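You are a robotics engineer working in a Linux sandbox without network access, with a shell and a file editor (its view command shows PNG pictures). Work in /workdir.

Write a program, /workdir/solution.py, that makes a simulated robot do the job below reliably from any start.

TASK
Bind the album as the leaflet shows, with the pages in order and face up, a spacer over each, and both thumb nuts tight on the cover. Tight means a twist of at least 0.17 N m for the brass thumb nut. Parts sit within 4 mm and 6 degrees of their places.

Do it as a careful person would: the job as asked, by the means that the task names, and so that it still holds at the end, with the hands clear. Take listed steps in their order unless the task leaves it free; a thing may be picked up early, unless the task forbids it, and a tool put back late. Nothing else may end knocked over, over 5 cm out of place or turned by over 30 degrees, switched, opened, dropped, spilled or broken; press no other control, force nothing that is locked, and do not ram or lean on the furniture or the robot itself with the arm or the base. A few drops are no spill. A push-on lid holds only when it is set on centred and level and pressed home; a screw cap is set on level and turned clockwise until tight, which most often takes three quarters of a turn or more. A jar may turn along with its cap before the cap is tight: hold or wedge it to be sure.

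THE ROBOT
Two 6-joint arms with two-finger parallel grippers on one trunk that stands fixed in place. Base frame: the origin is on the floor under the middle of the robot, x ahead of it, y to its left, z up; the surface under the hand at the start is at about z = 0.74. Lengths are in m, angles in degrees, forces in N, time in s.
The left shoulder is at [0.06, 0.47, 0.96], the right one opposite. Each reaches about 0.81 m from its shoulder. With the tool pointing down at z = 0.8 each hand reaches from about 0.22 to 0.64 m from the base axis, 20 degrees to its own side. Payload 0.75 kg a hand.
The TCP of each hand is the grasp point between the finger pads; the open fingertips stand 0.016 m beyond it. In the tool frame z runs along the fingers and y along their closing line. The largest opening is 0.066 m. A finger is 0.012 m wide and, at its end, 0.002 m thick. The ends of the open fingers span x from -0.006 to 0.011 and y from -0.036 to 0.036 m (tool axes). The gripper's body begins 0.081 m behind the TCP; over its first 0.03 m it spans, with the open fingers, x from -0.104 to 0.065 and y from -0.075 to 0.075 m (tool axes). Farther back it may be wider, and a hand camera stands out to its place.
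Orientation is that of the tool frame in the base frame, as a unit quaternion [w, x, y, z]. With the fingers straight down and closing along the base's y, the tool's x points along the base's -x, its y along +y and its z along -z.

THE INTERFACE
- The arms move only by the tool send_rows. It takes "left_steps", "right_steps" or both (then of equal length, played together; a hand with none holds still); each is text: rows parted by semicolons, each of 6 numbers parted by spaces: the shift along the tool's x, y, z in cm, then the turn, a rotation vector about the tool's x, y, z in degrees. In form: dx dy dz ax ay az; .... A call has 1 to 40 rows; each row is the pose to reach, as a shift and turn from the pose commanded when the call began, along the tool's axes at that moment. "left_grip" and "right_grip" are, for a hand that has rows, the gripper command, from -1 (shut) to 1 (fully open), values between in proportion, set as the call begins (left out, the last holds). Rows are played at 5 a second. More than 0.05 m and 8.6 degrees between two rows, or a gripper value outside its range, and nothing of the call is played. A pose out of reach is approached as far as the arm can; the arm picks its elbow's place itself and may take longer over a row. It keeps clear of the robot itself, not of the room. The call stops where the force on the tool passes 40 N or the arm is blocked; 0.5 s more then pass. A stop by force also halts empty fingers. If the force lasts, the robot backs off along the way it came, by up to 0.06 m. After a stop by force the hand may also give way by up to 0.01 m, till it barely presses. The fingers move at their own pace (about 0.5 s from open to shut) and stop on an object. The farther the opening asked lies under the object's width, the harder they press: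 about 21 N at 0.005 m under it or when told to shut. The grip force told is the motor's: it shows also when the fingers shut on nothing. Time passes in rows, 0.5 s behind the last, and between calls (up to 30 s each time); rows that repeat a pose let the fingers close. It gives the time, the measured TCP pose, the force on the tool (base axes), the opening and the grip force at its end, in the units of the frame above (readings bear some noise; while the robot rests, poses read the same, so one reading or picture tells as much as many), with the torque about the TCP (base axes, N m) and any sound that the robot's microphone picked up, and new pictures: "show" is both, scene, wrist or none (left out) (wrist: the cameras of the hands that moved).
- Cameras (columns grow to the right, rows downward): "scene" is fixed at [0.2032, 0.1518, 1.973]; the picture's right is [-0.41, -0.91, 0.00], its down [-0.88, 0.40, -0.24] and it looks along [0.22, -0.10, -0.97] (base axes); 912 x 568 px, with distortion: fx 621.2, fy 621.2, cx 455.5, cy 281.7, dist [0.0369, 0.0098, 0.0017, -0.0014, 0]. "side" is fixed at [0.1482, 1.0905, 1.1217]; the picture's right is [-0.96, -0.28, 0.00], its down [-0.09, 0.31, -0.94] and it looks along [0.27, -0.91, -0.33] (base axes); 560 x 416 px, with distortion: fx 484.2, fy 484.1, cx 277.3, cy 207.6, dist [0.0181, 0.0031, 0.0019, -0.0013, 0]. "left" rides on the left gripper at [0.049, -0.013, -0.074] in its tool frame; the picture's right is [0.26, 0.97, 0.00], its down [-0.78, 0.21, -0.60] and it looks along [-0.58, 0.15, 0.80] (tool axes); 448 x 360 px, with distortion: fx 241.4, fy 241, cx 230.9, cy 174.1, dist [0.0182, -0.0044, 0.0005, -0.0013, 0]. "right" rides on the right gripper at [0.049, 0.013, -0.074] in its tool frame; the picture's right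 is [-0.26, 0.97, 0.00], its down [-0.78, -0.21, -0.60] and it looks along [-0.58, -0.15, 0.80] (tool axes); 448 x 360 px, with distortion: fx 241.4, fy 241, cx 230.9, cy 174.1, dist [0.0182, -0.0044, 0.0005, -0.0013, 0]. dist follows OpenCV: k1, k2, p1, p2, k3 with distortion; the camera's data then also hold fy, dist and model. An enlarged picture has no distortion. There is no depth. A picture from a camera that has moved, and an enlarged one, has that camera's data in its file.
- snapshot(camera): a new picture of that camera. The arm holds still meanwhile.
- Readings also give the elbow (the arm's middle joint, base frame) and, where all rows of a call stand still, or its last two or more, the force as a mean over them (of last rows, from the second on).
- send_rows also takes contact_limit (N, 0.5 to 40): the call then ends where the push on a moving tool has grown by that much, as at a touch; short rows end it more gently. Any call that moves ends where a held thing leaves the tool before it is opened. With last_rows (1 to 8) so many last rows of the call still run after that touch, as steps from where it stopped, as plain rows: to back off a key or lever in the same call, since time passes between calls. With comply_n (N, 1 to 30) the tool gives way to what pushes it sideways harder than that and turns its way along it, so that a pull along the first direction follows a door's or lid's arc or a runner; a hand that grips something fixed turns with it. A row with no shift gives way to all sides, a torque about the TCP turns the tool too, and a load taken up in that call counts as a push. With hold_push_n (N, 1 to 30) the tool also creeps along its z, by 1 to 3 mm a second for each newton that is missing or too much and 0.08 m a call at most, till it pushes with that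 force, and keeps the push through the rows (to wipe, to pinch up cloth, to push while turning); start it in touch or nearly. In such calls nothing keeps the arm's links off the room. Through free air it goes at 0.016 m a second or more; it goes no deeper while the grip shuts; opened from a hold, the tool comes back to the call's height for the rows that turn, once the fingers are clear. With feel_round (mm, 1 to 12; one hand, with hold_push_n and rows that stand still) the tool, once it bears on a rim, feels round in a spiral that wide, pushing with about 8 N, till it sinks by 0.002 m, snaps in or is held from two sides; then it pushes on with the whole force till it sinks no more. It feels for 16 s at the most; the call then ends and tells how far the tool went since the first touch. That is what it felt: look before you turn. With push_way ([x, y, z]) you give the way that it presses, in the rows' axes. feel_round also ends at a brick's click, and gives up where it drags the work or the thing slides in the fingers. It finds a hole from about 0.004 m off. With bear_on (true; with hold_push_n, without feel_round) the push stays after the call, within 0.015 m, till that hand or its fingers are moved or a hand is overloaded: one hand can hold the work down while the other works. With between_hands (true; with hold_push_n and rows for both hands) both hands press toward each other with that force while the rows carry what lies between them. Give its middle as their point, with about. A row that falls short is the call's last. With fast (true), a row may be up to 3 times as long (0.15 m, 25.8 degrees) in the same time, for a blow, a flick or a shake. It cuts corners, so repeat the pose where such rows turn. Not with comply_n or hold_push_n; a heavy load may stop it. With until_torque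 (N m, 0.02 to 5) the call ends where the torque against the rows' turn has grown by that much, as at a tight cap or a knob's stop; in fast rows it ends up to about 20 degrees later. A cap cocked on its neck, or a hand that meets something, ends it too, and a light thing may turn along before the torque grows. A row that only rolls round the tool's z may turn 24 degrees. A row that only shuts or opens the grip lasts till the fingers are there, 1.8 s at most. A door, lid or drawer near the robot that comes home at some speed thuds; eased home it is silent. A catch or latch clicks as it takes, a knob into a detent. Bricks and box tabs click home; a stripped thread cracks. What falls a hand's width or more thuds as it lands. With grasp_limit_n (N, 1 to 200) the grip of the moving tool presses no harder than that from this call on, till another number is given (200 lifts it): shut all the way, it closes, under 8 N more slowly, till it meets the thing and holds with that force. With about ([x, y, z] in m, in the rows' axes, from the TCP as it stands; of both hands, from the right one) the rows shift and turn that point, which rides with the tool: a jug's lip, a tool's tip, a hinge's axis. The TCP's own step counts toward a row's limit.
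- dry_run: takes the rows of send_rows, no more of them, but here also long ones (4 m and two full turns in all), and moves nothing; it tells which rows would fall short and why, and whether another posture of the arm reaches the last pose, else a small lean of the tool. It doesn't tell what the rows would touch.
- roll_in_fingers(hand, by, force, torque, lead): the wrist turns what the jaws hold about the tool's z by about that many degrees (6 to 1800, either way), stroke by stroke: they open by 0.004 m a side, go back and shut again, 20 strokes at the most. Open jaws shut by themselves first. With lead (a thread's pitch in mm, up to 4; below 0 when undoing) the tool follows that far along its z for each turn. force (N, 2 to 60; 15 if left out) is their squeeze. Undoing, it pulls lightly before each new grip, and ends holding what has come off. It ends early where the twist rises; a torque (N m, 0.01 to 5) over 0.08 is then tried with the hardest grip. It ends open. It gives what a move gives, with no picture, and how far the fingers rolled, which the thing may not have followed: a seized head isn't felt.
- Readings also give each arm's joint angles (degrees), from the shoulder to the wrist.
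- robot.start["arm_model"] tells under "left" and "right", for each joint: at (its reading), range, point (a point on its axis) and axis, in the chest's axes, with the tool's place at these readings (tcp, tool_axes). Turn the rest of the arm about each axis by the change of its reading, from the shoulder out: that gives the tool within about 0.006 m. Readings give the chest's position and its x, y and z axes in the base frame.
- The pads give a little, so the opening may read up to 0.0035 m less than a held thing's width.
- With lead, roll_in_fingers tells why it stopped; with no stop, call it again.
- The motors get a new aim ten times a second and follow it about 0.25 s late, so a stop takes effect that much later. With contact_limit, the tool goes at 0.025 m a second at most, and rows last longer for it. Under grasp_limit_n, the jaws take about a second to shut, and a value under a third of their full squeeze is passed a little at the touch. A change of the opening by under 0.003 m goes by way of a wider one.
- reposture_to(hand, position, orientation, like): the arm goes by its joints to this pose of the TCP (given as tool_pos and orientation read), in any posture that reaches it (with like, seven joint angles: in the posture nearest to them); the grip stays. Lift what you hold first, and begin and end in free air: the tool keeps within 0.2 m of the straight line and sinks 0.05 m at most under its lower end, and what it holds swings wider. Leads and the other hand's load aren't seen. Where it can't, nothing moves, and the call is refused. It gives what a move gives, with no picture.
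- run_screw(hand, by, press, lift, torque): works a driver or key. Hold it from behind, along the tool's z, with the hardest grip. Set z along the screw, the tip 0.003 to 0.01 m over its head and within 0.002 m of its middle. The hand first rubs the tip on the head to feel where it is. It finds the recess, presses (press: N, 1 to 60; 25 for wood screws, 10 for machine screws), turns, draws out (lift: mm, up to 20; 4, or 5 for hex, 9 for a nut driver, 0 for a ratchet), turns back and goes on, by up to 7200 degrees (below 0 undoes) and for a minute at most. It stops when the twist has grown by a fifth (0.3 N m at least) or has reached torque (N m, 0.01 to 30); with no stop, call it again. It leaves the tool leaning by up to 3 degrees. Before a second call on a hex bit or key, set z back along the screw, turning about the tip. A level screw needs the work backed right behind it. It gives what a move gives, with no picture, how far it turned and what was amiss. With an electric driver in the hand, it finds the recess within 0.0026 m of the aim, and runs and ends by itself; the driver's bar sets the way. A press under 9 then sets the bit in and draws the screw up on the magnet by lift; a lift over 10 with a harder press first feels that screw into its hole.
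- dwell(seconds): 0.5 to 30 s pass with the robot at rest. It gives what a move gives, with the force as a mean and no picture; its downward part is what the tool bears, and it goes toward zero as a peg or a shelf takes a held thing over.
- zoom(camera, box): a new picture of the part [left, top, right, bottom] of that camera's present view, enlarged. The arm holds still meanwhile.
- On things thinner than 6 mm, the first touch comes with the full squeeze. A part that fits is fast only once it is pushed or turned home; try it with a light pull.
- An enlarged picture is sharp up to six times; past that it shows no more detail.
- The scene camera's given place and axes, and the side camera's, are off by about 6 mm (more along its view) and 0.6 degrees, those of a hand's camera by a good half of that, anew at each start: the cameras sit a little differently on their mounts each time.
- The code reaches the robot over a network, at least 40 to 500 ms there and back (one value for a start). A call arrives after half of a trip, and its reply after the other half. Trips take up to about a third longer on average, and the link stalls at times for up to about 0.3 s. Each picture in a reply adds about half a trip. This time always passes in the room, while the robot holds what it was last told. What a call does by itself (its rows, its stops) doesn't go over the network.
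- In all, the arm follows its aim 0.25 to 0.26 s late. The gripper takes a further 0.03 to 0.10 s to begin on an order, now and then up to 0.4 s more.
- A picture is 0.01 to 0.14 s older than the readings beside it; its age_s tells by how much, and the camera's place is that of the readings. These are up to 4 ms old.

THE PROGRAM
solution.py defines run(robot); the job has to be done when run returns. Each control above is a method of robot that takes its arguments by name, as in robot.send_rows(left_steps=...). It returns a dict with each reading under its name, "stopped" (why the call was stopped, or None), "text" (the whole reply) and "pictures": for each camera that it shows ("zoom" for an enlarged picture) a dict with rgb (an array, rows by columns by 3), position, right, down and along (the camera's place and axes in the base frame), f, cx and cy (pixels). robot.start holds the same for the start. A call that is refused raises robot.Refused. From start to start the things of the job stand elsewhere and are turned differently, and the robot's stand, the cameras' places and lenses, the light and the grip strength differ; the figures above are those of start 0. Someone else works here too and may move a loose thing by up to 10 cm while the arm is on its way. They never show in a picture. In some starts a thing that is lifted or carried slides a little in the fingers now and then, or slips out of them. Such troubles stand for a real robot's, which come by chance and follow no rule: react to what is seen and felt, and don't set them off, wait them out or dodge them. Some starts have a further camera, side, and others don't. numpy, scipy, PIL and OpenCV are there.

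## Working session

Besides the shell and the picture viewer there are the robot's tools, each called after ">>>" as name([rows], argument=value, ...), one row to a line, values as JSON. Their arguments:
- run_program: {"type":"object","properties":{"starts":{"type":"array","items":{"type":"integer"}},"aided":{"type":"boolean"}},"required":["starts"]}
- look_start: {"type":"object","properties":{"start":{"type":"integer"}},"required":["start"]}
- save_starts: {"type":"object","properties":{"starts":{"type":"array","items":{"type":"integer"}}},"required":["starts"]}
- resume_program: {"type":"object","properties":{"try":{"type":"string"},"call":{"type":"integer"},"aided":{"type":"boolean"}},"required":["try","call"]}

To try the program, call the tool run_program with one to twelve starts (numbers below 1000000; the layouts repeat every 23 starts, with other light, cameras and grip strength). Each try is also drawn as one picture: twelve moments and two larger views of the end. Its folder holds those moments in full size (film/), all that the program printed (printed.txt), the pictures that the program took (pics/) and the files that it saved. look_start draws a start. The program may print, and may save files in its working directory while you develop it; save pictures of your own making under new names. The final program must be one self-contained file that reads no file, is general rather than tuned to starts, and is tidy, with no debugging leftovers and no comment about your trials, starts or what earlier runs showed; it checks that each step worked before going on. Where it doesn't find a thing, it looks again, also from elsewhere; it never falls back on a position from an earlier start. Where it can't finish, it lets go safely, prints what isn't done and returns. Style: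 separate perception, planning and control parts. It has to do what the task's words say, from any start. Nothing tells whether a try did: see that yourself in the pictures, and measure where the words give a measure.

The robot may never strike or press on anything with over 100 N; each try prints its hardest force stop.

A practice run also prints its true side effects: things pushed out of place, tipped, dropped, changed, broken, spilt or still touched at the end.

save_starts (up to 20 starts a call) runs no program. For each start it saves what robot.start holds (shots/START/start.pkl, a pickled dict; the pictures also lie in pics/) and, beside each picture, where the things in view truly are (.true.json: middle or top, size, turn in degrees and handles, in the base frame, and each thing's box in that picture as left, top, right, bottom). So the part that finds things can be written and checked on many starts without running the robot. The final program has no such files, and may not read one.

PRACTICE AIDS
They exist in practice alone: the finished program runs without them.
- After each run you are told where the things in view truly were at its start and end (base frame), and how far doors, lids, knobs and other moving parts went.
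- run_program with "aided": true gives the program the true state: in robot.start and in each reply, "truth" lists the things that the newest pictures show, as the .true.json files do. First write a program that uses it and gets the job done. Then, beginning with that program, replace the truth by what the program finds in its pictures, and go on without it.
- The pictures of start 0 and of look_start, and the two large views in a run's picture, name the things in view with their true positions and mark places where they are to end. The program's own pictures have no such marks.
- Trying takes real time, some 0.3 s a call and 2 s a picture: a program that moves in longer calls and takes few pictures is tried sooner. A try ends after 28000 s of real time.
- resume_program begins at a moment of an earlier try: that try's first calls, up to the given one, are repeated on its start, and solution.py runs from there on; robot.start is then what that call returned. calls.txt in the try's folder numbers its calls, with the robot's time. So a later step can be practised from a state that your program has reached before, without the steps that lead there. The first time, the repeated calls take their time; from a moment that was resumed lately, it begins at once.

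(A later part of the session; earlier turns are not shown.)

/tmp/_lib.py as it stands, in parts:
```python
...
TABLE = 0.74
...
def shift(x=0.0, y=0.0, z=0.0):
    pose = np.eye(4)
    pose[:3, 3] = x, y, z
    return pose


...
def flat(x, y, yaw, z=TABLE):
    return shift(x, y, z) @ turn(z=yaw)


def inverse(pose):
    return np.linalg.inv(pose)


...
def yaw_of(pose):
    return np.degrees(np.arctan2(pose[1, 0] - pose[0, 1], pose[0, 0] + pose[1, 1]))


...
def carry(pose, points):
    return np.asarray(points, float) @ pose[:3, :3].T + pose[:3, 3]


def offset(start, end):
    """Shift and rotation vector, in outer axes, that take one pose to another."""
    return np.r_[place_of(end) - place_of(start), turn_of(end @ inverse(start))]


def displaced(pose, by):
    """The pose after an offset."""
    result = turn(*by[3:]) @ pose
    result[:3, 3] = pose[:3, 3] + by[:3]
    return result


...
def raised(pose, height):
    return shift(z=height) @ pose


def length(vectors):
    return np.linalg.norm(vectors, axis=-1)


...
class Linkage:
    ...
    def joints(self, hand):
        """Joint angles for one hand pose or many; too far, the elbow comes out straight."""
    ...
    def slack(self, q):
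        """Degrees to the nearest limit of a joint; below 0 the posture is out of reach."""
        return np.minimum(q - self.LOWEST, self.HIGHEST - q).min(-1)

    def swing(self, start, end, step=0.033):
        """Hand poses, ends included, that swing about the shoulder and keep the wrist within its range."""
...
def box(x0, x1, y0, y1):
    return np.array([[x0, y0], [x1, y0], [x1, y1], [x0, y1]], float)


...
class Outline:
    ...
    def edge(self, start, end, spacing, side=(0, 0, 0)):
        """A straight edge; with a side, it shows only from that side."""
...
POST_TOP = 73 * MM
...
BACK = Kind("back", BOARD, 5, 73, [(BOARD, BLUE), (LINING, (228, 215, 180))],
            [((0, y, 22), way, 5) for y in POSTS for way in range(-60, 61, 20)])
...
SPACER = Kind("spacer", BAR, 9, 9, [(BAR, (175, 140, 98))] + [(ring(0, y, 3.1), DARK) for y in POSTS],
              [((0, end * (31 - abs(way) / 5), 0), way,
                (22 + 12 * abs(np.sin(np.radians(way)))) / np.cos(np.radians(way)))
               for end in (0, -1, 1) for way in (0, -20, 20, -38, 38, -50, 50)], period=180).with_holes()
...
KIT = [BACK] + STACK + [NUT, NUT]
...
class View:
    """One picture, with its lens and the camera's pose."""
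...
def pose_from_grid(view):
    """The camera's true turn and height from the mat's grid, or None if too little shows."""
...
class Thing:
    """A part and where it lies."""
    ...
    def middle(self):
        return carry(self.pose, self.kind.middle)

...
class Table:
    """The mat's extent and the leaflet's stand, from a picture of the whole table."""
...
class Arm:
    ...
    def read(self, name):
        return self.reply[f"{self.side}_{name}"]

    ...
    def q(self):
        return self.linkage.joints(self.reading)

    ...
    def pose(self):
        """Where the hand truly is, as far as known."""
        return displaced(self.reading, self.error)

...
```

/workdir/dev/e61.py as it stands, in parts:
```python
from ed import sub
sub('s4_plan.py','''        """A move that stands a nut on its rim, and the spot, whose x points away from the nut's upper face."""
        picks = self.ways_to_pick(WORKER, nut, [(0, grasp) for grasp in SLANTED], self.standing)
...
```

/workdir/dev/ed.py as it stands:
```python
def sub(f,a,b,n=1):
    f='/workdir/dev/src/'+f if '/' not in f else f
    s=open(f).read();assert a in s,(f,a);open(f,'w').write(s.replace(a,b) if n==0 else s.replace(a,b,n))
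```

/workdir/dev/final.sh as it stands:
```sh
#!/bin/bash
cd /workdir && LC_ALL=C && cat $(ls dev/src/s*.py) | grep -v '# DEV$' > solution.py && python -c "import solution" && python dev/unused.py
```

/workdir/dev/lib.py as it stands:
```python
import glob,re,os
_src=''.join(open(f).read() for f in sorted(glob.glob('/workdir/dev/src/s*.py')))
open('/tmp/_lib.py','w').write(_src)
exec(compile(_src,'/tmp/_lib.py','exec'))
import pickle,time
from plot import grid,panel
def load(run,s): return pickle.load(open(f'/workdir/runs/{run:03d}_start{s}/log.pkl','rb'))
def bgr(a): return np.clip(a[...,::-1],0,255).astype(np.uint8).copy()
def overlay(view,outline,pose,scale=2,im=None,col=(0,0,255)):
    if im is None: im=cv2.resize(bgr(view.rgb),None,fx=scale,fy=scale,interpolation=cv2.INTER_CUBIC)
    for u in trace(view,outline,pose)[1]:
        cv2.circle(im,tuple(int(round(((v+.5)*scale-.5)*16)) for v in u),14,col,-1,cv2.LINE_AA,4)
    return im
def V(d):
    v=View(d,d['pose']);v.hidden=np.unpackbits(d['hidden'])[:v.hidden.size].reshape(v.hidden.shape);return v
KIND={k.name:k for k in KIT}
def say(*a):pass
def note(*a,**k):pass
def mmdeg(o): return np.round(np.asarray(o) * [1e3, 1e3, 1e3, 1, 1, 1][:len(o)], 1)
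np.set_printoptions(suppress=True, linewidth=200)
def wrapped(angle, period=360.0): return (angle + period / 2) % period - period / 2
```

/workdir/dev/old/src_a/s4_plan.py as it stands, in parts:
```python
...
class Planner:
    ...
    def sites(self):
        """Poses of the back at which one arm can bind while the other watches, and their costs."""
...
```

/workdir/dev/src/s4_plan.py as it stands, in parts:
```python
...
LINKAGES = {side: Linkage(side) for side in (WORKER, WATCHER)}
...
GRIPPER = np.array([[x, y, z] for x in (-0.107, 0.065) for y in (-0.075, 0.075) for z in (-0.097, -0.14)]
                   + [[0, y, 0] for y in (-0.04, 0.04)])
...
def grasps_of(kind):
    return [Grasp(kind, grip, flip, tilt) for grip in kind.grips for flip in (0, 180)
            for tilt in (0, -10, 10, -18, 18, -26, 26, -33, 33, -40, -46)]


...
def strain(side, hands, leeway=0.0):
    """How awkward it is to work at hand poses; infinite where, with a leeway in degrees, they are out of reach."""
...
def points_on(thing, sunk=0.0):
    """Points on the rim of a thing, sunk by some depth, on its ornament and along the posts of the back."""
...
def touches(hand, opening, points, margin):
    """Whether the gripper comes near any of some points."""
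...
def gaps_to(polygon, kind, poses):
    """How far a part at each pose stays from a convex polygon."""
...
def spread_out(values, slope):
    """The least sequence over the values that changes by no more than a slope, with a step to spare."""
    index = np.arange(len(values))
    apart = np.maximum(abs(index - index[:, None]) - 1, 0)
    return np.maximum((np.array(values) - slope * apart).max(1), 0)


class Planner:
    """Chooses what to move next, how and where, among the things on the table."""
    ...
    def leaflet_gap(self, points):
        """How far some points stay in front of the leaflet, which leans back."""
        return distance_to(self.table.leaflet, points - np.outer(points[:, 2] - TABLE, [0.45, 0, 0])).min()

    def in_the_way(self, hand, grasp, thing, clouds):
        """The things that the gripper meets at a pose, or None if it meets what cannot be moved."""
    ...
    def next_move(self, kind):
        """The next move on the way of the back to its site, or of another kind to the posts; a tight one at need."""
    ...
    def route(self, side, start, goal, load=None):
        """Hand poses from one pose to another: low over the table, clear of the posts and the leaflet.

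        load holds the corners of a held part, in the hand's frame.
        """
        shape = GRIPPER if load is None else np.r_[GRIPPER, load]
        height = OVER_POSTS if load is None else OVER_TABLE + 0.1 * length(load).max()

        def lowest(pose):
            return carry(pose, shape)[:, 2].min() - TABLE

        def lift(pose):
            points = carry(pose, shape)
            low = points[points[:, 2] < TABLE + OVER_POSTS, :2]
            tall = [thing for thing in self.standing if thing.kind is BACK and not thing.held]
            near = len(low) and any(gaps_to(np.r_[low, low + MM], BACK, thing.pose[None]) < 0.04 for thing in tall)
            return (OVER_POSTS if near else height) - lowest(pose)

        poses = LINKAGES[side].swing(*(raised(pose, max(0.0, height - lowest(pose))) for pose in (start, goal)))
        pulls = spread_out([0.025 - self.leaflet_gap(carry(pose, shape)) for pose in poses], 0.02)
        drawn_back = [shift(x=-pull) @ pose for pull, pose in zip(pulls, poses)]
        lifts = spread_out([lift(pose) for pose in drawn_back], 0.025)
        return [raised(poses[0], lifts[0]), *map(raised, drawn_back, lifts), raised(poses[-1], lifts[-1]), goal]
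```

View /workdir/runs/061_start404/film.png

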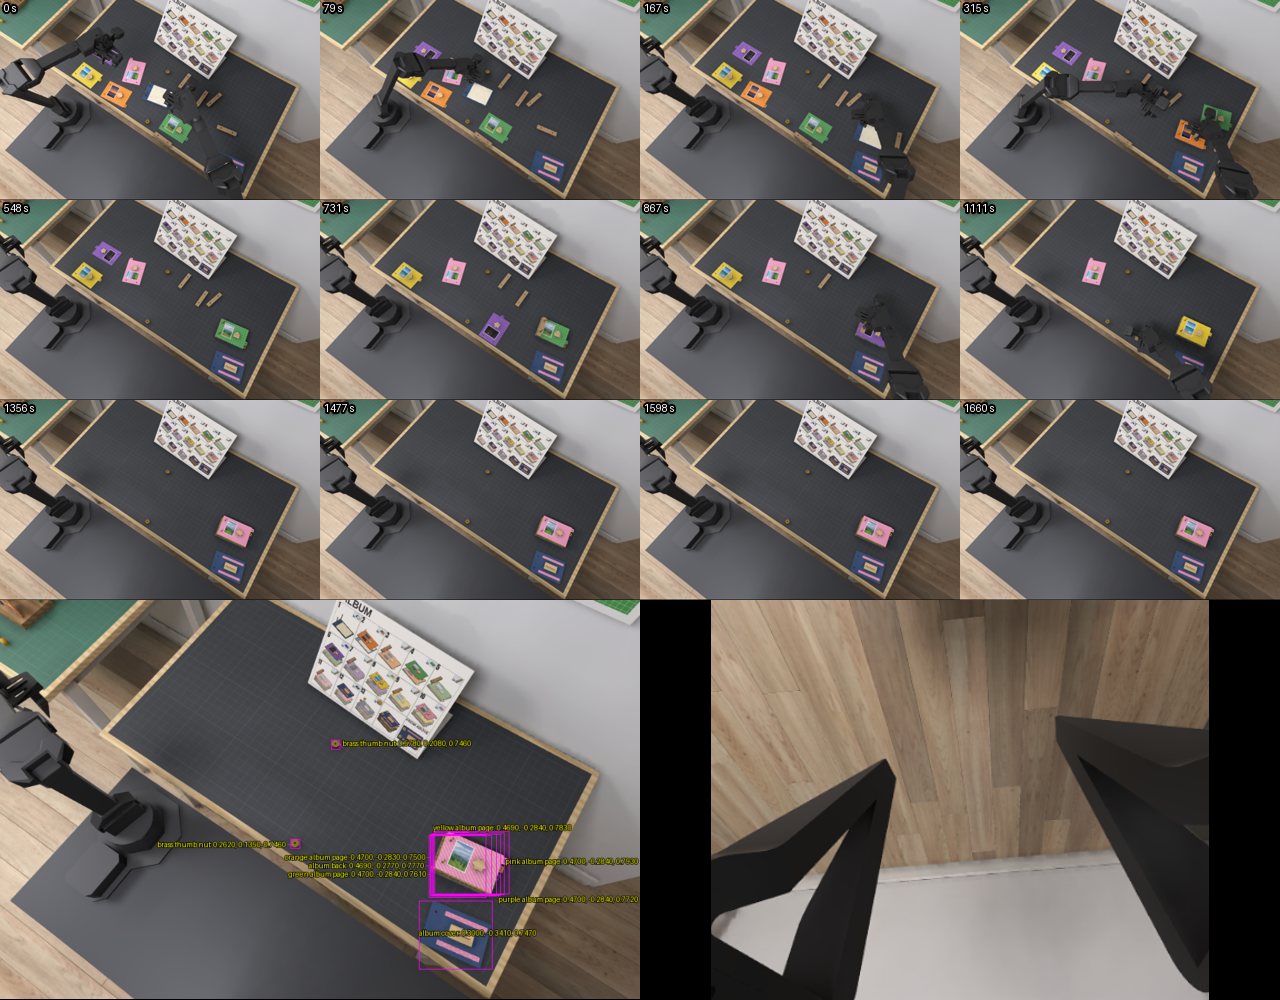

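```bash
cd /workdir/runs/061_start404; ls pics | grep png | tr '\n' ' ' | cut -c1-3000; echo; head -120 calls.txt | tr '\n' ';'
```

```text
000_left.png 000_right.png 000_scene.png 000_side.png 002_zoom.png 006_zoom.png 009_scene.png 010_left.png 012_left.png 025_left.png 029_scene.png 030_left.png 032_left.png 046_scene.png 047_right.png 049_right.png 061_scene.png 062_right.png 064_right.png 065_right.png 077_scene.png 078_right.png 080_right.png 081_right.png 092_scene.png 093_left.png 094_left.png 106_right.png 108_right.png 109_right.png 114_left.png 116_left.png 117_zoom.png 119_zoom.png 127_zoom.png 129_zoom.png 131_zoom.png 133_zoom.png 136_zoom.png 140_zoom.png 141_right.png 142_right.png 149_scene.png 150_right.png 151_right.png 161_right.png 162_right.png 167_right.png 168_left.png 169_left.png 171_zoom.png 173_zoom.png 179_zoom.png 181_zoom.png 184_zoom.png 186_zoom.png 190_zoom.png 191_right.png 192_right.png 197_zoom.png 200_zoom.png 204_zoom.png 206_zoom.png 208_zoom.png 212_zoom.png 217_scene.png 218_left.png 219_left.png 231_left.png 232_left.png 236_scene.png 237_right.png 238_right.png 243_scene.png 244_right.png 245_right.png 246_right.png 256_right.png 257_right.png 261_right.png 262_left.png 263_left.png 264_zoom.png 266_zoom.png 275_zoom.png 277_zoom.png 279_zoom.png 281_zoom.png 283_zoom.png 285_zoom.png 289_left.png 291_zoom.png 295_scene.png 296_left.png 297_left.png 308_right.png 309_right.png 310_right.png 315_left.png 316_left.png 317_zoom.png 319_zoom.png 330_zoom.png 332_zoom.png 334_zoom.png 338_zoom.png 343_scene.png 344_right.png 345_right.png 346_right.png 355_right.png 356_right.png 360_right.png 362_left.png 363_left.png 364_zoom.png 366_zoom.png 373_zoom.png 375_zoom.png 377_zoom.png 379_zoom.png 384_zoom.png 388_scene.png 389_left.png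 390_left.png 400_right.png 401_right.png 402_right.png 408_left.png 409_left.png 410_zoom.png 412_zoom.png 420_zoom.png 422_zoom.png 424_zoom.png 429_zoom.png 433_scene.png 434_left.png 435_left.png 436_left.png 447_right.png 448_right.png 453_right.png 454_left.png 455_left.png 456_zoom.png 458_zoom.png 462_zoom.png 464_zoom.png 466_zoom.png 470_zoom.png 475_scene.png 476_left.png 477_left.png 487_right.png 488_right.png 489_right.png 494_left.png 496_left.png 497_zoom.png 499_zoom.png 509_zoom.png 511_zoom.png 515_zoom.png 519_scene.png 520_right.png 521_right.png 522_right.png 523_right.png 524_right.png 525_right.png 527_left.png 528_left.png 529_left.png 530_left.png 531_left.png 532_left.png 536_scene.png 537_scene.png 538_right.png 539_right.png 540_right.png 541_right.png 542_right.png 543_right.png 545_left.png 546_left.png 547_left.png 548_left.png 549_left.png 550_left.png 554_scene.png 555_scene.png 556_right.png 557_right.png 558_right.png 559_right.png 560_right.png 561_right.png 563_left.png 564_left.png 565_left.png 566_left.png 567_left.png 568_left.png 572_scene.png 573_scene.png 574_right.png 575_right.png 576_right.png 577_right.png 578_right.png 579_right.png 581_left.png 582_left.png 583_left.png 584_left.png 585_left.png 586_left.png 590_scene.png 591_scene.png 592_right.png 593_right.png 594

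1 3.1 s reposture_to;2 3.4 s zoom;3 6.2 s reposture_to;4 8.7 s reposture_to;5 8.9 s zoom;6 11.7 s reposture_to;7 12.0 s snapshot;8 24.2 s send_rows;9 25.9 s send_rows;10 27.3 s send_rows;11 28.7 s send_rows;12 30.5 s send_rows;13 32.9 s send_rows;14 34.9 s send_rows;15 36.5 s send_rows;16 43.7 s send_rows;17 44.7 s reposture_to;18 45.7 s reposture_to;19 52.6 s send_rows;20 61.2 s send_rows;21 61.4 s snapshot;22 72.9 s send_rows;23 74.6 s send_rows;24 76.0 s send_rows;25 77.4 s send_rows;26 79.2 s send_rows;27 86.4 s send_rows;28 88.0 s send_rows;29 90.4 s send_rows;30 91.7 s send_rows;31 100.5 s send_rows;32 102.7 s send_rows;33 102.9 s snapshot;34 114.6 s send_rows;35 116.3 s send_rows;36 118.1 s send_rows;37 119.4 s send_rows;38 121.2 s send_rows;39 125.4 s send_rows;40 127.0 s send_rows;41 129.4 s send_rows;42 130.6 s send_rows;43 136.6 s send_rows;44 136.8 s snapshot;45 149.1 s send_rows;46 151.6 s send_rows;47 153.5 s send_rows;48 155.0 s send_rows;49 156.4 s send_rows;50 158.2 s send_rows;51 164.9 s send_rows;52 166.5 s send_rows;53 168.1 s send_rows;54 169.3 s send_rows;55 176.7 s send_rows;56 177.0 s snapshot;57 190.9 s send_rows;58 192.4 s send_rows;59 194.1 s send_rows;60 195.4 s send_rows;61 196.8 s send_rows;62 198.6 s send_rows;63 203.8 s send_rows;64 205.5 s send_rows;65 207.1 s send_rows;66 208.2 s send_rows;67 215.9 s send_rows;68 216.1 s snapshot;69 225.2 s send_rows;70 227.0 s send_rows;71 228.8 s send_rows;72 230.1 s send_rows;73 231.9 s send_rows;74 236.5 s send_rows;75 238.1 s send_rows;76 240.2 s send_rows;77 241.3 s send_rows;78 250.2 s send_rows;79 252.3 s send_rows;80 261.1 s send_rows;81 263.2 s send_rows;82 264.9 s send_rows;83 266.7 s send_rows;84 268.1 s send_rows;85 269.8 s send_rows;86 273.8 s send_rows;87 282.6 s send_rows;88 286.1 s send_rows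;89 286.8 s zoom;90 289.8 s send_rows;91 290.0 s zoom;92 293.0 s send_rows;93 295.8 s send_rows;94 298.6 s send_rows;95 301.3 s send_rows;96 304.1 s send_rows;97 305.9 s send_rows;98 306.1 s zoom;99 308.1 s send_rows;100 308.4 s zoom;101 310.2 s send_rows;102 310.4 s zoom;103 311.8 s send_rows;104 312.1 s zoom;105 314.7 s send_rows;106 314.9 s zoom;107 316.6 s send_rows;108 318.2 s send_rows;109 319.8 s send_rows;110 320.1 s zoom;111 322.9 s send_rows;112 324.5 s send_rows;113 333.7 s send_rows;114 336.8 s send_rows;115 337.8 s reposture_to;116 343.8 s send_rows;117 344.8 s reposture_to;118 345.1 s snapshot;119 354.7 s send_rows;120 356.4 s send_rows;
```

```bash
cd /workdir/runs/061_start404/pics; python3 - <<'E'
import cv2,numpy as np
def lab(im,t): cv2.putText(im,t,(4,16),0,0.55,(0,255,255),2); return im
ims=[lab(cv2.resize(cv2.imread(f'{n}_scene.png')[230:490,330:690],(448,324)),n) for n in ('009','077','092','149','217','236')]
h=[lab(cv2.resize(cv2.imread(n+'.png'),(448,360)),n) for n in ('078_right','080_right','081_right','150_right','151_right','161_right','218_left','219_left','231_left')]
cv2.imwrite('/tmp/a.png',np.vstack([np.hstack(ims[:3]),np.hstack(ims[3:]),np.hstack(h[:3]),np.hstack(h[3:6]),np.hstack(h[6:])]))
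E
```

```text
(no output)
```

View /tmp/a.png

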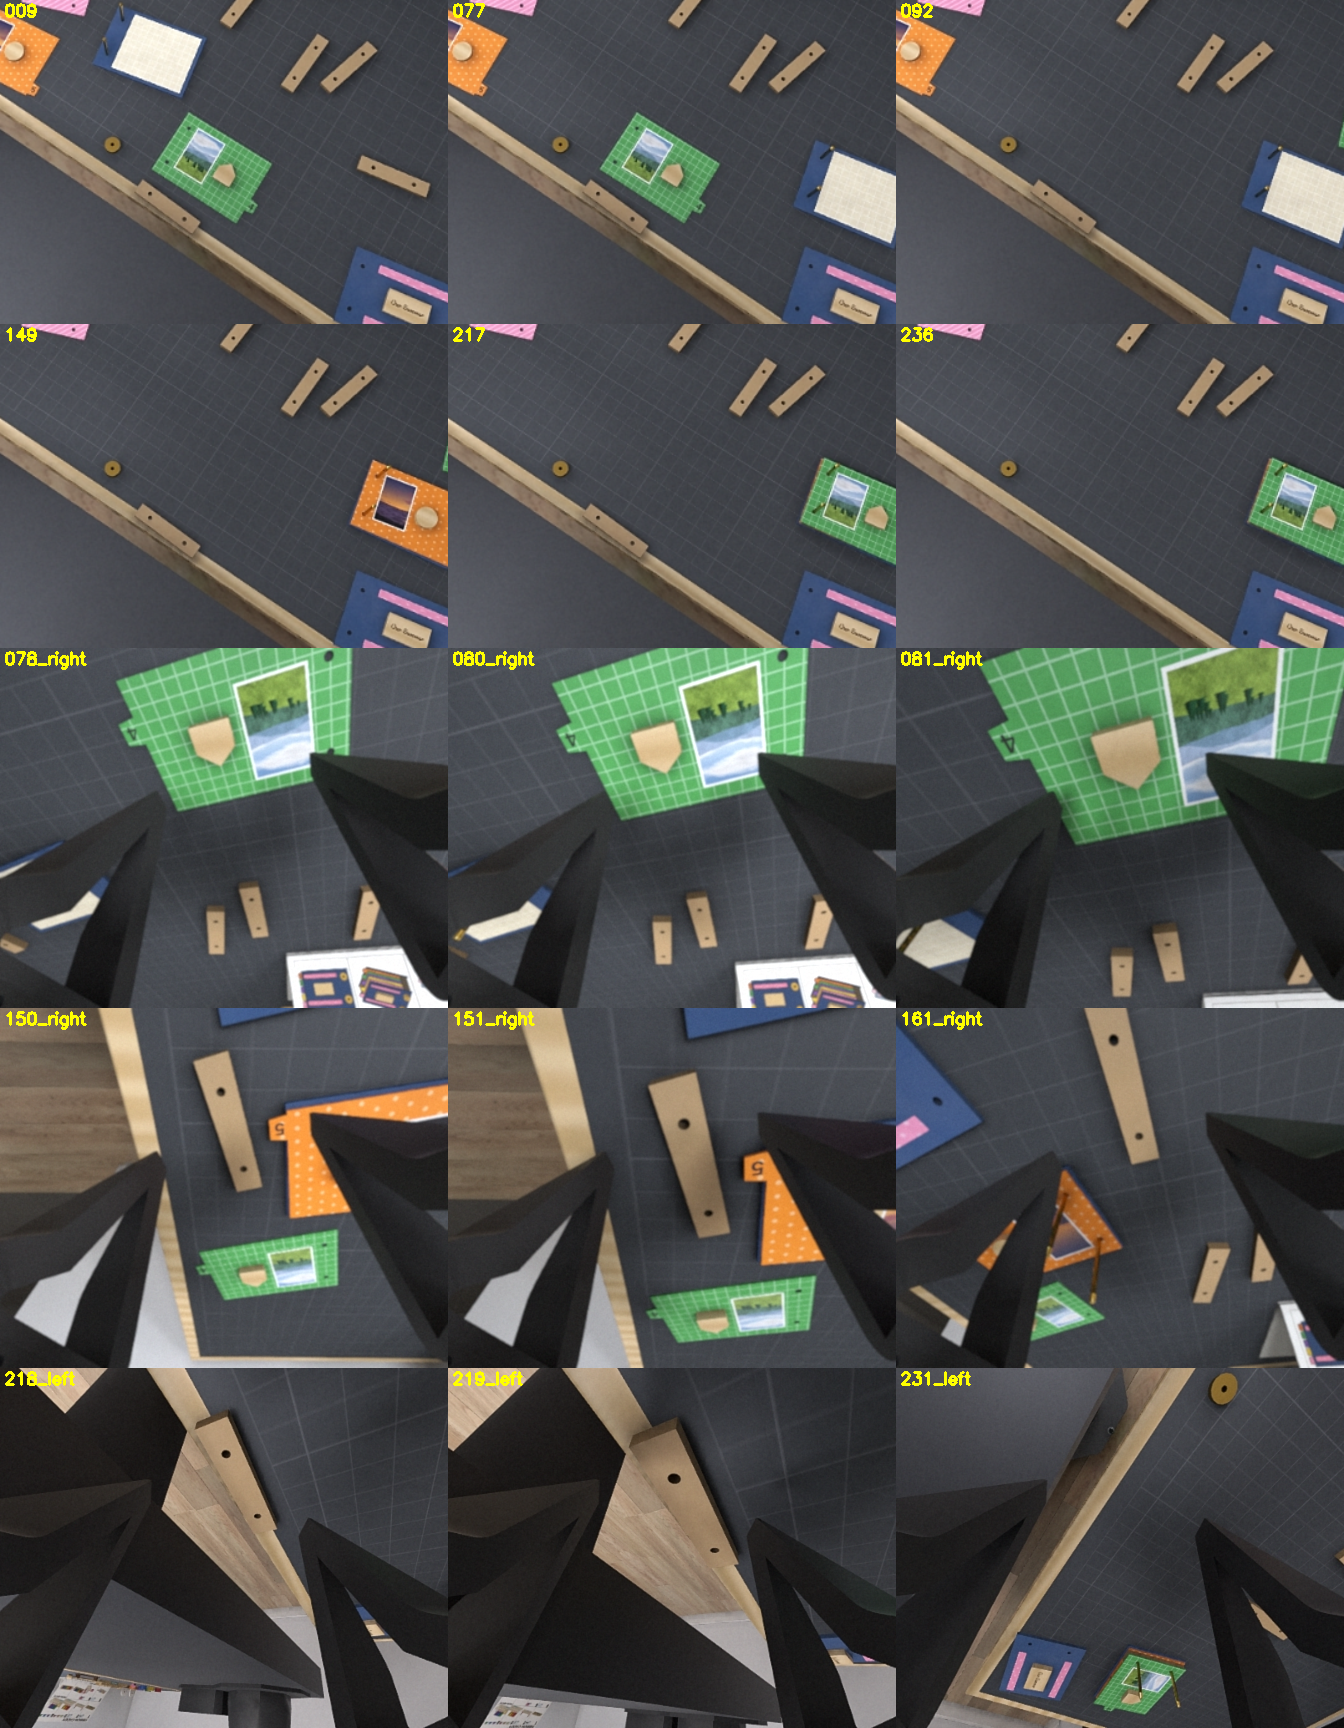

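```bash
cd /workdir/dev; sed -n '/^class Linkage/,/^# ====/p' src/s0_base.py src/s1_parts.py src/s5_arm.py | head -80; sed -n '/^class Table/,/^def /p' src/s3_find.py src/s2_vision.py | head -70; sed -n '/    def move(/,/    def settle/p' src/s5_arm.py; for n in 218 219 231 232; do python3 -c "
import json;d=json.load(open('/workdir/runs/061_start404/pics/${n}_left.json'));print({k:d[k] for k in ('position','along','right','down') if k in d})"; done; sed -n 168,190p ../runs/061_start404/calls.txt | tr '\n' ';'
```

```text
class Linkage:
    """Kinematics, sag and friction of one arm."""

    UPPER, CRANK, FORE, HAND = 0.3, 0.06, 0.3, 0.2
    LOWEST = np.array([-110.0, -60.0, 26.0, -75.0, 12.0, -173.0])
    HIGHEST = np.array([110.0, 73.0, 150.0, 75.0, 123.0, 173.0])

    def __init__(self, side):
        self.mirror = -1 if side == "left" else 1
        self.shoulder = np.array([0.06, -0.47 * self.mirror, 0.96])

    def frames(self, q):
        """The frame at each joint, and the hand's."""
        m = self.mirror
        links = (shift(*self.shoulder) @ turn(z=m * q[0]), turn(y=q[1]),
                 shift(self.CRANK, 0, self.UPPER) @ turn(y=q[2]),
                 shift(z=self.FORE) @ turn(z=m * q[3]), turn(y=q[4]), turn(z=m * q[5]),
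                 shift(z=self.HAND) @ TIP)
        return list(itertools.accumulate(links, np.matmul))

    def hand(self, q):
        return self.frames(q)[-1]

    def joints(self, hand):
        """Joint angles for one hand pose or many; too far, the elbow comes out straight."""
        wrist = hand[..., :3, :] @ np.r_[-place_of(TIP) - self.HAND * UP, 1] - self.shoulder
        x, y, z = np.moveaxis(wrist, -1, 0)
        upper, crank = np.hypot(self.CRANK, self.UPPER), np.arctan2(self.CRANK, self.UPPER)
        bend = np.arccos(np.clip((length(wrist) ** 2 - upper ** 2 - self.FORE ** 2) / (2 * upper * self.FORE), -1, 1))
        slope = np.arctan2(np.hypot(x, y), z) + np.arctan2(upper * np.sin(bend), self.FORE + upper * np.cos(bend))
        swing = np.arctan2(y, x)
        across = np.stack([-np.sin(swing), np.cos(swing), 0 * x], -1)
        along = np.stack([np.cos(swing) * np.sin(slope), np.sin(swing) * np.sin(slope), np.cos(slope)], -1)
        rest = np.stack([np.cross(across, along), across, along], -2) @ hand[..., :3, :3]
        m = self.mirror
        return np.degrees(np.stack([m * swing, slope - bend - crank, bend + crank,
                                    m * np.arctan2(rest[..., 1, 2], rest[..., 0, 2]),
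                                    np.arccos(np.clip(rest[..., 2, 2], -1, 1)),
                                    m * np.arctan2(rest[..., 2, 1], -rest[..., 2, 0])], -1))

    def slack(self, q):
        """Degrees to the nearest limit of a joint; below 0 the posture is out of reach."""
        return np.minimum(q - self.LOWEST, self.HIGHEST - q).min(-1)

    def swing(self, start, end, step=0.033):
        """Hand poses, ends included, that swing about the shoulder and keep the wrist within its range."""
        centre = self.shoulder * [1, 1, 0]
        ends = []
        for pose in (start, end):
            x, y, z = place_of(pose) - centre
            ends.append(np.r_[self.joints(pose), np.hypot(x, y), np.arctan2(y, x), z])
        rows = int(length(place_of(end) - place_of(start)) / step) + 1
        while True:
            poses = [start]
            for between in np.linspace(*ends, rows + 1)[1:-1]:
                pose = self.hand(between[:6])
                radius, bearing, z = between[6:]
                pose[:3, 3] = centre + [radius * np.cos(bearing), radius * np.sin(bearing), z]
                poses.append(pose)
            poses.append(end)
            changes = np.array([offset(a, b) for a, b in zip(poses, poses[1:])])
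            excess = max(length(changes[:, :3]).max() / step, length(changes[:, 3:]).max() / 7.3)
            if excess <= 1:
                return poses
            rows = int(rows * excess) + 1

    def axes(self, frames):
        m = self.mirror
        return np.array([m * frames[0][:3, 2], frames[1][:3, 1], frames[2][:3, 1],
                         m * frames[3][:3, 2], frames[4][:3, 1], m * frames[5][:3, 2]])

    def play(self, q):
        """Least and most that each joint comes to rest beyond its aim."""
        frames = self.frames(q)
        shoulder, _, elbow, wrist, _, _, hand = (place_of(frame) for frame in frames)
        fore = (wrist - elbow) + 0.5 * (hand - wrist)
        weights = [0 * UP, elbow - shoulder + 0.6 * fore, fore] + 2 * [hand - wrist] + [0 * UP]
        load = (self.axes(frames) * np.cross(weights, -UP)).sum(1)
        sag = load * [0, 3.3, 1.6, 3.3, 3.0, 0]
        friction = [0.27, 0.2, 0.3, 0.15, 0.12, 0.29] + abs(load) * [0, 1.45, 0.6, 0.5, 0.5, 0]
class Table:
    """The mat's extent and the leaflet's stand, from a picture of the whole table."""

    PITCH, DEPTH, WIDTH = 4 * MM, 0.66, 1.26

    def __init__(self, view):
        image, seen, corner = view.from_above((0.55, 0.0), (0.45, 0.85), self.PITCH, TABLE)
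        look = features(image)
        xs, ys = (corner[i] + self.PITCH * np.arange(seen.shape[1 - i]) for i in (0, 1))
        inner = np.outer(abs(ys) < 0.45, abs(xs - 0.52) < 0.18) & seen
        dim = inner & (look[0] < np.percentile(look[0][inner], 60))
        look -= np.median(look[:, dim], axis=1)[:, None, None]
        grey = seen & (np.hypot(look[1], look[2]) < 0.25)
        mat = grey & (look[0] < 0.6)

        def rim(band, axis):
            return (mat & band).sum(axis) < 0.1 * (seen & band).sum(axis) - 0.5

        self.near = xs[rim((abs(ys) < 0.45)[:, None], 0) & (xs < 0.45)].max(initial=0.19)
        sides = rim((xs > self.near + 0.02) & (xs < self.near + self.DEPTH - 0.02), 1)
        right, left = ys[sides & (ys < -0.35)].max(initial=-1), ys[sides & (ys > 0.35)].min(initial=1)
        middle = np.mean([y for y, found in ((right + self.WIDTH / 2, right > -1), (left - self.WIDTH / 2, left < 1))
                          if found] or [0])
        self.right, self.left = max(right, middle - self.WIDTH / 2), min(left, middle + self.WIDTH / 2)
        far_half = np.outer((ys > self.right + 0.02) & (ys < self.left - 0.02),
                            (xs > self.near + 0.25) & (xs < self.near + self.DEPTH - 0.03))
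        white = (far_half & grey & (look[0] > 0.7)).astype(np.uint8)
        blob = max(cv2.findContours(white, cv2.RETR_EXTERNAL, cv2.CHAIN_APPROX_SIMPLE)[0], key=cv2.contourArea)
        filled = cv2.drawContours(0 * white, [blob], 0, 1, cv2.FILLED)
        sheet = cv2.findNonZero(cv2.morphologyEx(filled, cv2.MORPH_OPEN, np.ones((3, 3))))
        self.leaflet = cv2.convexHull(sheet)[:, 0] * self.PITCH + corner

    def holds(self, points, margin=0.0):
        x, y = points[..., 0], points[..., 1]
        return ((x > self.near + margin) & (x < self.near + self.DEPTH - margin)
                & (y > self.right + margin) & (y < self.left - margin))


def shows_holes(view, thing):
    def move(self, *poses, step=0.03, far=False, **options):
        """Goes through true poses on straight lines; if far, the reading error changes on the way."""
        commands, q = [self.command], self.q
        for pose in poses:
            if far:
                self.error = self.expect_error(pose)
            commands += self.line(commands[-1], self.aim_for(pose, q), step)
            q = self.joints_at(pose)
        self.send(commands[1:], **options)
        if length(place_of(self.pose) - place_of(poses[-1])) > 0.03:
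            raise Trouble(f"the {self.side} arm fell short")

    def aim_from_above(self, pose):
        """Joint angles at a true pose, the aims that bring them there while sinking, and a run-up to these."""
        q, below = self.joints_at(pose), self.joints_at(raised(pose, -0.01))
        least, most = self.linkage.play(q)
        way = np.where((below - q) * [0, 1, 1, 0, 1, 0] < 0, -1, 1)
        aim = q - np.where(way > 0, least, most) + self.trim
        return q, aim, aim - way * (most - least + 0.5)

    def settle(self, pose, learning=0.4, **options):
{'position': [0.2859, 0.1218, 0.8887], 'along': [-0.3994, -0.7104, -0.5796], 'right': [0.8935, -0.4432, -0.0726], 'down': [-0.2053, -0.5468, 0.8117]}
{'position': [0.274, 0.1062, 0.8407], 'along': [-0.4039, -0.7089, -0.5781], 'right': [0.8913, -0.4474, -0.0742], 'down': [-0.2061, -0.5453, 0.8125]}
{'position': [0.1905, 0.0644, 1.0087], 'along': [0.2951, -0.386, -0.874], 'right': [0.8297, 0.557, 0.0342], 'down': [0.4737, -0.7353, 0.4847]}
{'position': [0.1906, 0.0643, 1.0087], 'along': [0.2953, -0.3862, -0.8738], 'right': [0.8296, 0.5572, 0.0342], 'down': [0.4737, -0.7351, 0.4849]}
168 459.8 s zoom;169 461.8 s send_rows;170 462.0 s zoom;171 464.4 s send_rows;172 464.7 s zoom;173 466.0 s send_rows;174 467.6 s send_rows;175 469.0 s send_rows;176 469.2 s zoom;177 475.8 s send_rows;178 484.6 s send_rows;179 488.0 s send_rows;180 488.3 s snapshot;181 500.0 s send_rows;182 501.8 s send_rows;183 503.1 s send_rows;184 504.4 s send_rows;185 508.5 s send_rows;186 509.9 s send_rows;187 512.2 s send_rows;188 514.4 s send_rows;189 523.2 s send_rows;190 524.9 s send_rows;
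```

```bash
cd /workdir/dev; grep -n "class Table" src/*.py; cat > e62.py <<'E'
from ed import sub
import glob
f=[p for p in glob.glob('src/s*.py') if 'class Table' in open(p).read()][0].split('/')[1]
sub(f,'''                & (y > self.right + margin) & (y < self.left - margin))
''','''                & (y > self.right + margin) & (y < self.left - margin))

    def inward(self, point, margin):
        """The least shift that brings a point a margin inside the mat."""
        low, high = np.array([[self.near, self.right], [self.near + self.DEPTH, self.left]])
        return np.clip(point[:2], low + margin, high - margin) - point[:2]
''')
sub('s4_plan.py','''        load holds the corners of a held part, in the hand's frame.
''','''        load holds the corners of a held part, in the hand's frame; that is kept away from the table's edge.
''')
sub('s4_plan.py','''        poses = LINKAGES[side].swing(*(raised(pose, max(0.0, height - lowest(pose))) for pose in (start, goal)))
        pulls = spread_out([0.025 - self.leaflet_gap(carry(pose, shape)) for pose in poses], 0.02)
        drawn_back = [shift(x=-pull) @ pose for pull, pose in zip(pulls, poses)]
''','''        def off_edge(pose):
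            return pose if load is None else shift(*self.table.inward(carry(pose, load).mean(0), 0.06)) @ pose

        poses = LINKAGES[side].swing(*(raised(pose, max(0.0, height - lowest(pose))) for pose in (start, goal)))
        pulls = spread_out([0.025 - self.leaflet_gap(carry(off_edge(pose), shape)) for pose in poses], 0.02)
        drawn_back = [shift(x=-pull) @ off_edge(pose) for pull, pose in zip(pulls, poses)]
''')
E
python3 e62.py; cat > k3.py <<'E'
from lib import *
t=Table.__new__(Table);t.near=0.235;t.left=.63;t.right=-.63;t.leaflet=box(.66,.9,-.2,.2)
old=Table.__new__(Table);old.__dict__.update(t.__dict__);old.inward=lambda p,m:np.zeros(2)
p=Planner(t);q=Planner(old);rng=np.random.default_rng(0);res=[]
def dense(r):
    out=[]
    for a,b in zip(r,r[1:]):
        o=offset(a,b);n=int(max(length(o[:3])/.01,length(o[3:])/4))+1
        out+=[displaced(a,o*k/n) for k in range(n)]
    return out+[r[-1]]
t0=time.time()
while len(res)<500 and time.time()-t0<100:
    side=['left','right'][rng.integers(2)];m=LINKAGES[side].mirror
    kind=KIT[1+rng.integers(len(KIT)-1)];gs=grasps_of(kind);g=gs[rng.integers(len(gs))]
    xy=(rng.uniform(.225,.3),-m*rng.uniform(-.1,.6)) if rng.random()<.7 else (rng.uniform(.25,.6),-m*rng.uniform(.56,.62))
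    A=flat(*xy,rng.uniform(0,360))@shift(*-kind.middle[:2]);B=flat(rng.uniform(.27,.6),-m*rng.uniform(-.1,.58),rng.uniform(0,360))@shift(*-kind.middle[:2])
    if rng.random()<.3: A,B=B,A
    a,b=A@g.hold,B@g.hold
    if not np.isfinite(strain(side,np.array([a,b]))).all(): continue
    alb=Thing(BACK,p.sites[rng.integers(len(p.sites))]);p.album=q.album=alb
    if gaps_to(alb.footprint,kind,np.array([A,B])).min()<.02: continue
    th=Thing(kind,A);cl={alb:points_on(alb)}
    if any(p.in_the_way(h,g,th,cl)!=[] for h in (a,b)): continue
    load=carry(inverse(g.hold),np.c_[kind.body,np.zeros(len(kind.body))]);row=[]
    for pl in (q,p):
        r=dense([a]+pl.route(side,a,raised(b,.02),load))
        sl=LINKAGES[side].slack(LINKAGES[side].joints(np.array(r))).min()
        hit=any(touches(h,g.width,cl[alb],0) for h in r)
        part=[h@inverse(g.hold) for h in r]
        hit2=any(P[2,3]<TABLE+POST_TOP+.003 and gaps_to(alb.footprint,kind,P[None])[0]<0 for P in part)
        row+=[sl,hit,hit2,len(r)]
    res.append(row)
res=np.array(res,float);print(len(res));print(np.percentile(res,[0,1,5,50,95,100],axis=0).round(1));print(res.mean(0).round(3))
print('worse',res[(res[:,4]<1)&(res[:,4]<res[:,0]-.5)].round(1))
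E
python3 k3.py
```

```text
src/s3_find.py:121:class Table:
500
[[  4.8   0.    0.   15.  -14.7   0.    0.   15. ]
 [  6.1   0.    0.   22.    0.5   0.    0.   23. ]
 [  7.1   0.    0.   27.    6.7   0.    0.   30. ]
 [ 15.4   0.    0.   61.   15.2   0.    0.   63. ]
 [ 30.    0.    0.  100.   30.    0.    0.  102. ]
 [ 37.7   0.    0.  123.   37.3   0.    0.  129. ]]
[16.584  0.     0.    62.61  16.24   0.     0.    63.94 ]
worse [[  7.7   0.    0.   76.   -3.8   0.    0.   78. ]
 [  8.3   0.    0.   92.  -14.7   0.    0.   94. ]
 [  7.1   0.    0.   61.   -1.6   0.    0.   72. ]
 [  9.9   0.    0.   66.  -14.7   0.    0.   68. ]
 [  9.4   0.    0.   82.    0.5   0.    0.   84. ]
 [  5.    0.    0.  101.   -2.9   0.    0.  100. ]]
```

```bash
cd /workdir/dev; sed -n 1,112p src/s5_arm.py
```

```text
# =============================================================================
# Control: one arm
# =============================================================================

class Stopped(Trouble):
    """A call ended before its last row."""


class Arm:
    """Moves one hand to true poses, against sag, friction and reading errors."""

    def __init__(self, robot, side):
        self.robot, self.side = robot, side
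        self.linkage = LINKAGES[side]
        self.reply = robot.start
        self.command = self.reading
        self.error = np.zeros(6)
        self.errors = []
        self.trim = np.zeros(6)
        self.mount = (shift(*-place_of(TIP)) @ shift(0.049, 0.013 * self.linkage.mirror, -0.0736)
                      @ turn(z=90 + 14.85 * self.linkage.mirror) @ turn(x=-36.65))

    def read(self, name):
        return self.reply[f"{self.side}_{name}"]

    @property
    def reading(self):
        w, x, y, z = self.read("orientation")
        pose = shift(*self.read("tool_pos"))
        pose[:3, :3] = Rotation.from_quat([x, y, z, w]).as_matrix()
        return pose @ TIP

    @property
    def q(self):
        return self.linkage.joints(self.reading)

    @property
    def pose(self):
        """Where the hand truly is, as far as known."""
        return displaced(self.reading, self.error)

    def joints_at(self, pose):
        """The joint readings at a true pose."""
        return self.linkage.joints(displaced(pose, -self.error))

    def expect_error(self, pose):
        """The reading error to expect at a pose, from the nearest postures seen."""
        if not self.errors:
            return np.zeros(6)
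        postures, errors = map(np.array, zip(*self.errors))
        distance = length((postures - self.linkage.joints(pose)) * [1, 1, 1, 1, 1, 0.15])
        weight = np.linspace(1, 2, len(errors)) / (distance + 3) ** 4
        return weight @ errors / (weight.sum() + 1 / 60 ** 4)

    def send(self, commands, grip=None, **options):
        """Plays a list of commanded poses."""
        if "show" in options:
            commands = commands + commands[-1:]
        if grip is not None:
            options[f"{self.side}_grip"] = float(np.clip(2 * grip / WIDEST - 1, -1, 1))
        for first in range(0, len(commands), 40):
            batch = commands[first:first + 40]
            steps = [TIP @ inverse(self.command) @ pose @ inverse(TIP) for pose in batch]
            rows = [np.r_[100 * place_of(step), turn_of(step)] for step in steps]
            text = "; ".join(" ".join(f"{value:.4f}" for value in row) for row in rows)
            self.reply = self.robot.send_rows(**{f"{self.side}_steps": text}, **options)
            self.command = batch[-1]
            why = self.reply["stopped"] or "out of reach" in self.reply["text"] and "sent out of reach"
            if why:
                say("stopped", self.side, why, [l[-100:] for l in self.reply["text"].split("\n") if "out of reach" in l])  # DEV
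                self.command = self.aim_for(self.pose, self.q)
                raise Stopped(f"the {self.side} arm was {why}")

    def aim_for(self, pose, start):
        """The command that brings the joints from start to rest at a true pose."""
        q = self.joints_at(pose)
        least, most = self.linkage.play(q)
        way = np.clip((q - start) / 0.25, -1, 1)
        return self.linkage.hand(q - (least + most) / 2 + way * (most - least) / 2)

    @staticmethod
    def line(start, end, step):
        change = offset(start, end)
        rows = int(max(length(change[:3]) / step, length(change[3:]) / 8.3)) + 1
        return [displaced(start, change * (row + 1) / rows) for row in range(rows)]

    def move(self, *poses, step=0.03, far=False, **options):
        """Goes through true poses on straight lines; if far, the reading error changes on the way."""
        commands, q = [self.command], self.q
        for pose in poses:
            if far:
                self.error = self.expect_error(pose)
            commands += self.line(commands[-1], self.aim_for(pose, q), step)
            q = self.joints_at(pose)
        self.send(commands[1:], **options)
        if length(place_of(self.pose) - place_of(poses[-1])) > 0.03:
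            raise Trouble(f"the {self.side} arm fell short")

    def aim_from_above(self, pose):
        """Joint angles at a true pose, the aims that bring them there while sinking, and a run-up to these."""
        q, below = self.joints_at(pose), self.joints_at(raised(pose, -0.01))
        least, most = self.linkage.play(q)
        way = np.where((below - q) * [0, 1, 1, 0, 1, 0] < 0, -1, 1)
        aim = q - np.where(way > 0, least, most) + self.trim
        return q, aim, aim - way * (most - least + 0.5)

    def settle(self, pose, learning=0.4, **options):
        """Sinks to a true pose, each joint always coming from the same side, and learns from the miss."""
        q, aim, run_up = self.aim_from_above(pose)
        command, run_up = self.linkage.hand(aim), raised(self.linkage.hand(run_up), 3 * MM)
```

```bash
cd /workdir/dev; cat > e63.py <<'E'
from ed import sub
sub('s4_plan.py','''        def off_edge(pose):
            return pose if load is None else shift(*self.table.inward(carry(pose, load).mean(0), 0.06)) @ pose

        poses = LINKAGES[side].swing(*(raised(pose, max(0.0, height - lowest(pose))) for pose in (start, goal)))
        pulls = spread_out([0.025 - self.leaflet_gap(carry(off_edge(pose), shape)) for pose in poses], 0.02)
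        drawn_back = [shift(x=-pull) @ off_edge(pose) for pull, pose in zip(pulls, poses)]
''','''        def off_edge(pose):
            inward = self.table.inward(carry(pose, load).mean(0), 0.06)
            shifted = (shift(*share * inward) @ pose for share in np.linspace(1, 0.2, 5))
            return next((hand for hand in shifted if linkage.slack(linkage.joints(hand)) > 9), pose)

        poses = linkage.swing(*(raised(pose, max(0.0, height - lowest(pose))) for pose in (start, goal)))
        way = poses if load is None else list(map(off_edge, poses))
        pulls = spread_out([0.025 - self.leaflet_gap(carry(pose, shape)) for pose in way], 0.02)
        drawn_back = [shift(x=-pull) @ pose for pull, pose in zip(pulls, way)]
''')
sub('s4_plan.py','''        shape = GRIPPER if load is None else np.r_[GRIPPER, load]
''','''        linkage = LINKAGES[side]
        shape = GRIPPER if load is None else np.r_[GRIPPER, load]
''')
E
python3 e63.py; sed -i 's/len(res)<500/len(res)<1200/; s/(res\[:,4\]<1)/(res[:,4]<5)/' k3.py; python3 k3.py; cat > k4.py <<'E'
from lib import *
import json
d=json.load(open('/workdir/runs/061_start404/pics/217_scene.json'));print(d.keys())
from PIL import Image
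d['rgb']=np.array(Image.open('/workdir/runs/061_start404/pics/217_scene.png').convert('RGB'))
v=View(d);c=pose_from_grid(v);v.pose=c if c is not None else v.pose
t=Table(v);print(t.near,t.left,t.right)
p=Planner(t);alb=Thing(BACK,flat(.46,-.216,-82));p.album=alb
sp=Thing(SPACER,flat(.231,.012,178));p.things=[sp]
m=p.next_move(SPACER);g=m.grasp;print(m.side,g.tilt,g.rough,m.pose[:2,3],yaw_of(m.pose))
load=carry(inverse(g.hold),np.c_[SPACER.body,np.zeros(4)])
r=p.route(m.side,sp.pose@g.hold,raised(m.pose@g.hold,.02),load)
for h in r: 
    P=h@inverse(g.hold);print(np.round(P[:3,3],3),round(yaw_of(P)),round(LINKAGES[m.side].slack(LINKAGES[m.side].joints(h))))
E
python3 k4.py
```

```text
1200
[[  4.8   0.    0.   15.    3.1   0.    0.   15. ]
 [  6.1   0.    0.   22.    6.1   0.    0.   23. ]
 [  7.    0.    0.   28.    7.    0.    0.   30. ]
 [ 15.6   0.    0.   62.   15.3   0.    0.   63. ]
 [ 30.3   0.    0.   98.   30.3   0.    0.  100. ]
 [ 37.9   0.    0.  123.   37.9   0.    0.  129. ]]
[16.793  0.     0.    62.792 16.623  0.     0.    64.072]
worse [[  9.4   0.    0.   82.    3.1   0.    0.   83. ]
 [  5.    0.    0.  101.    3.7   0.    0.  100. ]]
dict_keys(['position', 'right', 'down', 'along', 'f', 'cx', 'cy', 'fy', 'dist', 'model', 'age_s'])
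0.23000000000000004 0.806 -0.4539999999999999
right 26 True [ 0.335 -0.184] -45.000000000000014
[0.231 0.012 0.788] 178 12
[0.29  0.012 0.788] 178 17
[0.29  0.003 0.79 ] -175 20
[ 0.29  -0.006  0.792] -169 23
[ 0.29  -0.015  0.794] -162 26
[ 0.29  -0.024  0.796] -156 29
[ 0.29  -0.033  0.798] -149 31
[ 0.29  -0.042  0.799] -142 34
[ 0.29  -0.051  0.8  ] -135 37
[ 0.29  -0.06   0.801] -128 39
[ 0.291 -0.07   0.801] -121 42
[ 0.297 -0.079  0.801] -115 41
[ 0.302 -0.089  0.801] -108 41
[ 0.306 -0.098  0.801] -101 40
[ 0.311 -0.108  0.801] -94 39
[ 0.315 -0.117  0.8  ] -88 39
[ 0.319 -0.127  0.799] -81 38
[ 0.322 -0.136  0.798] -75 37
[ 0.325 -0.146  0.797] -68 36
[ 0.328 -0.155  0.816] -62 37
[ 0.331 -0.165  0.841] -56 38
[ 0.333 -0.174  0.841] -51 35
[ 0.335 -0.184  0.841] -45 33
[ 0.335 -0.184  0.841] -45 33
[ 0.335 -0.184  0.76 ] -45 29
```

```bash
cd /workdir/dev; ./final.sh && cd /workdir && diff dev/old/final_061.py solution.py; grep -c DEV solution.py; cp solution.py dev/old/final_062.py; cp -r dev/src dev/old/src_062
```

```text
undefined set()
2293 lines; over 120: []
['        """Goes with open fingers to the nut on a post; gives its pose, or None if it is not there."""', '        """Turns the open hand back, centres it on a nut and grips; gives the nut\'s pose."""']
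795a796,800
>     def inward(self, point, margin):
>         """The least shift that brings a point a margin inside the mat."""
>         low, high = np.array([[self.near, self.right], [self.near + self.DEPTH, self.left]])
>         return np.clip(point[:2], low + margin, high - margin) - point[:2]
> 
1378c1383
<         load holds the corners of a held part, in the hand's frame.
---
>         load holds the corners of a held part, in the hand's frame; that is kept away from the table's edge.
1379a1385
>         linkage = LINKAGES[side]
1393,1395c1399,1407
<         poses = LINKAGES[side].swing(*(raised(pose, max(0.0, height - lowest(pose))) for pose in (start, goal)))
<         pulls = spread_out([0.025 - self.leaflet_gap(carry(pose, shape)) for pose in poses], 0.02)
<         drawn_back = [shift(x=-pull) @ pose for pull, pose in zip(pulls, poses)]
---
>         def off_edge(pose):
>             inward = self.table.inward(carry(pose, load).mean(0), 0.06)
>             shifted = (shift(*share * inward) @ pose for share in np.linspace(1, 0.2, 5))
>             return next((hand for hand in shifted if linkage.slack(linkage.joints(hand)) > 9), pose)
> 
>         poses = linkage.swing(*(raised(pose, max(0.0, height - lowest(pose))) for pose in (start, goal)))
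>         way = poses if load is None else list(map(off_edge, poses))
>         pulls = spread_out([0.025 - self.leaflet_gap(carry(pose, shape)) for pose in way], 0.02)
>         drawn_back = [shift(x=-pull) @ pose for pull, pose in zip(pulls, way)]
0
```

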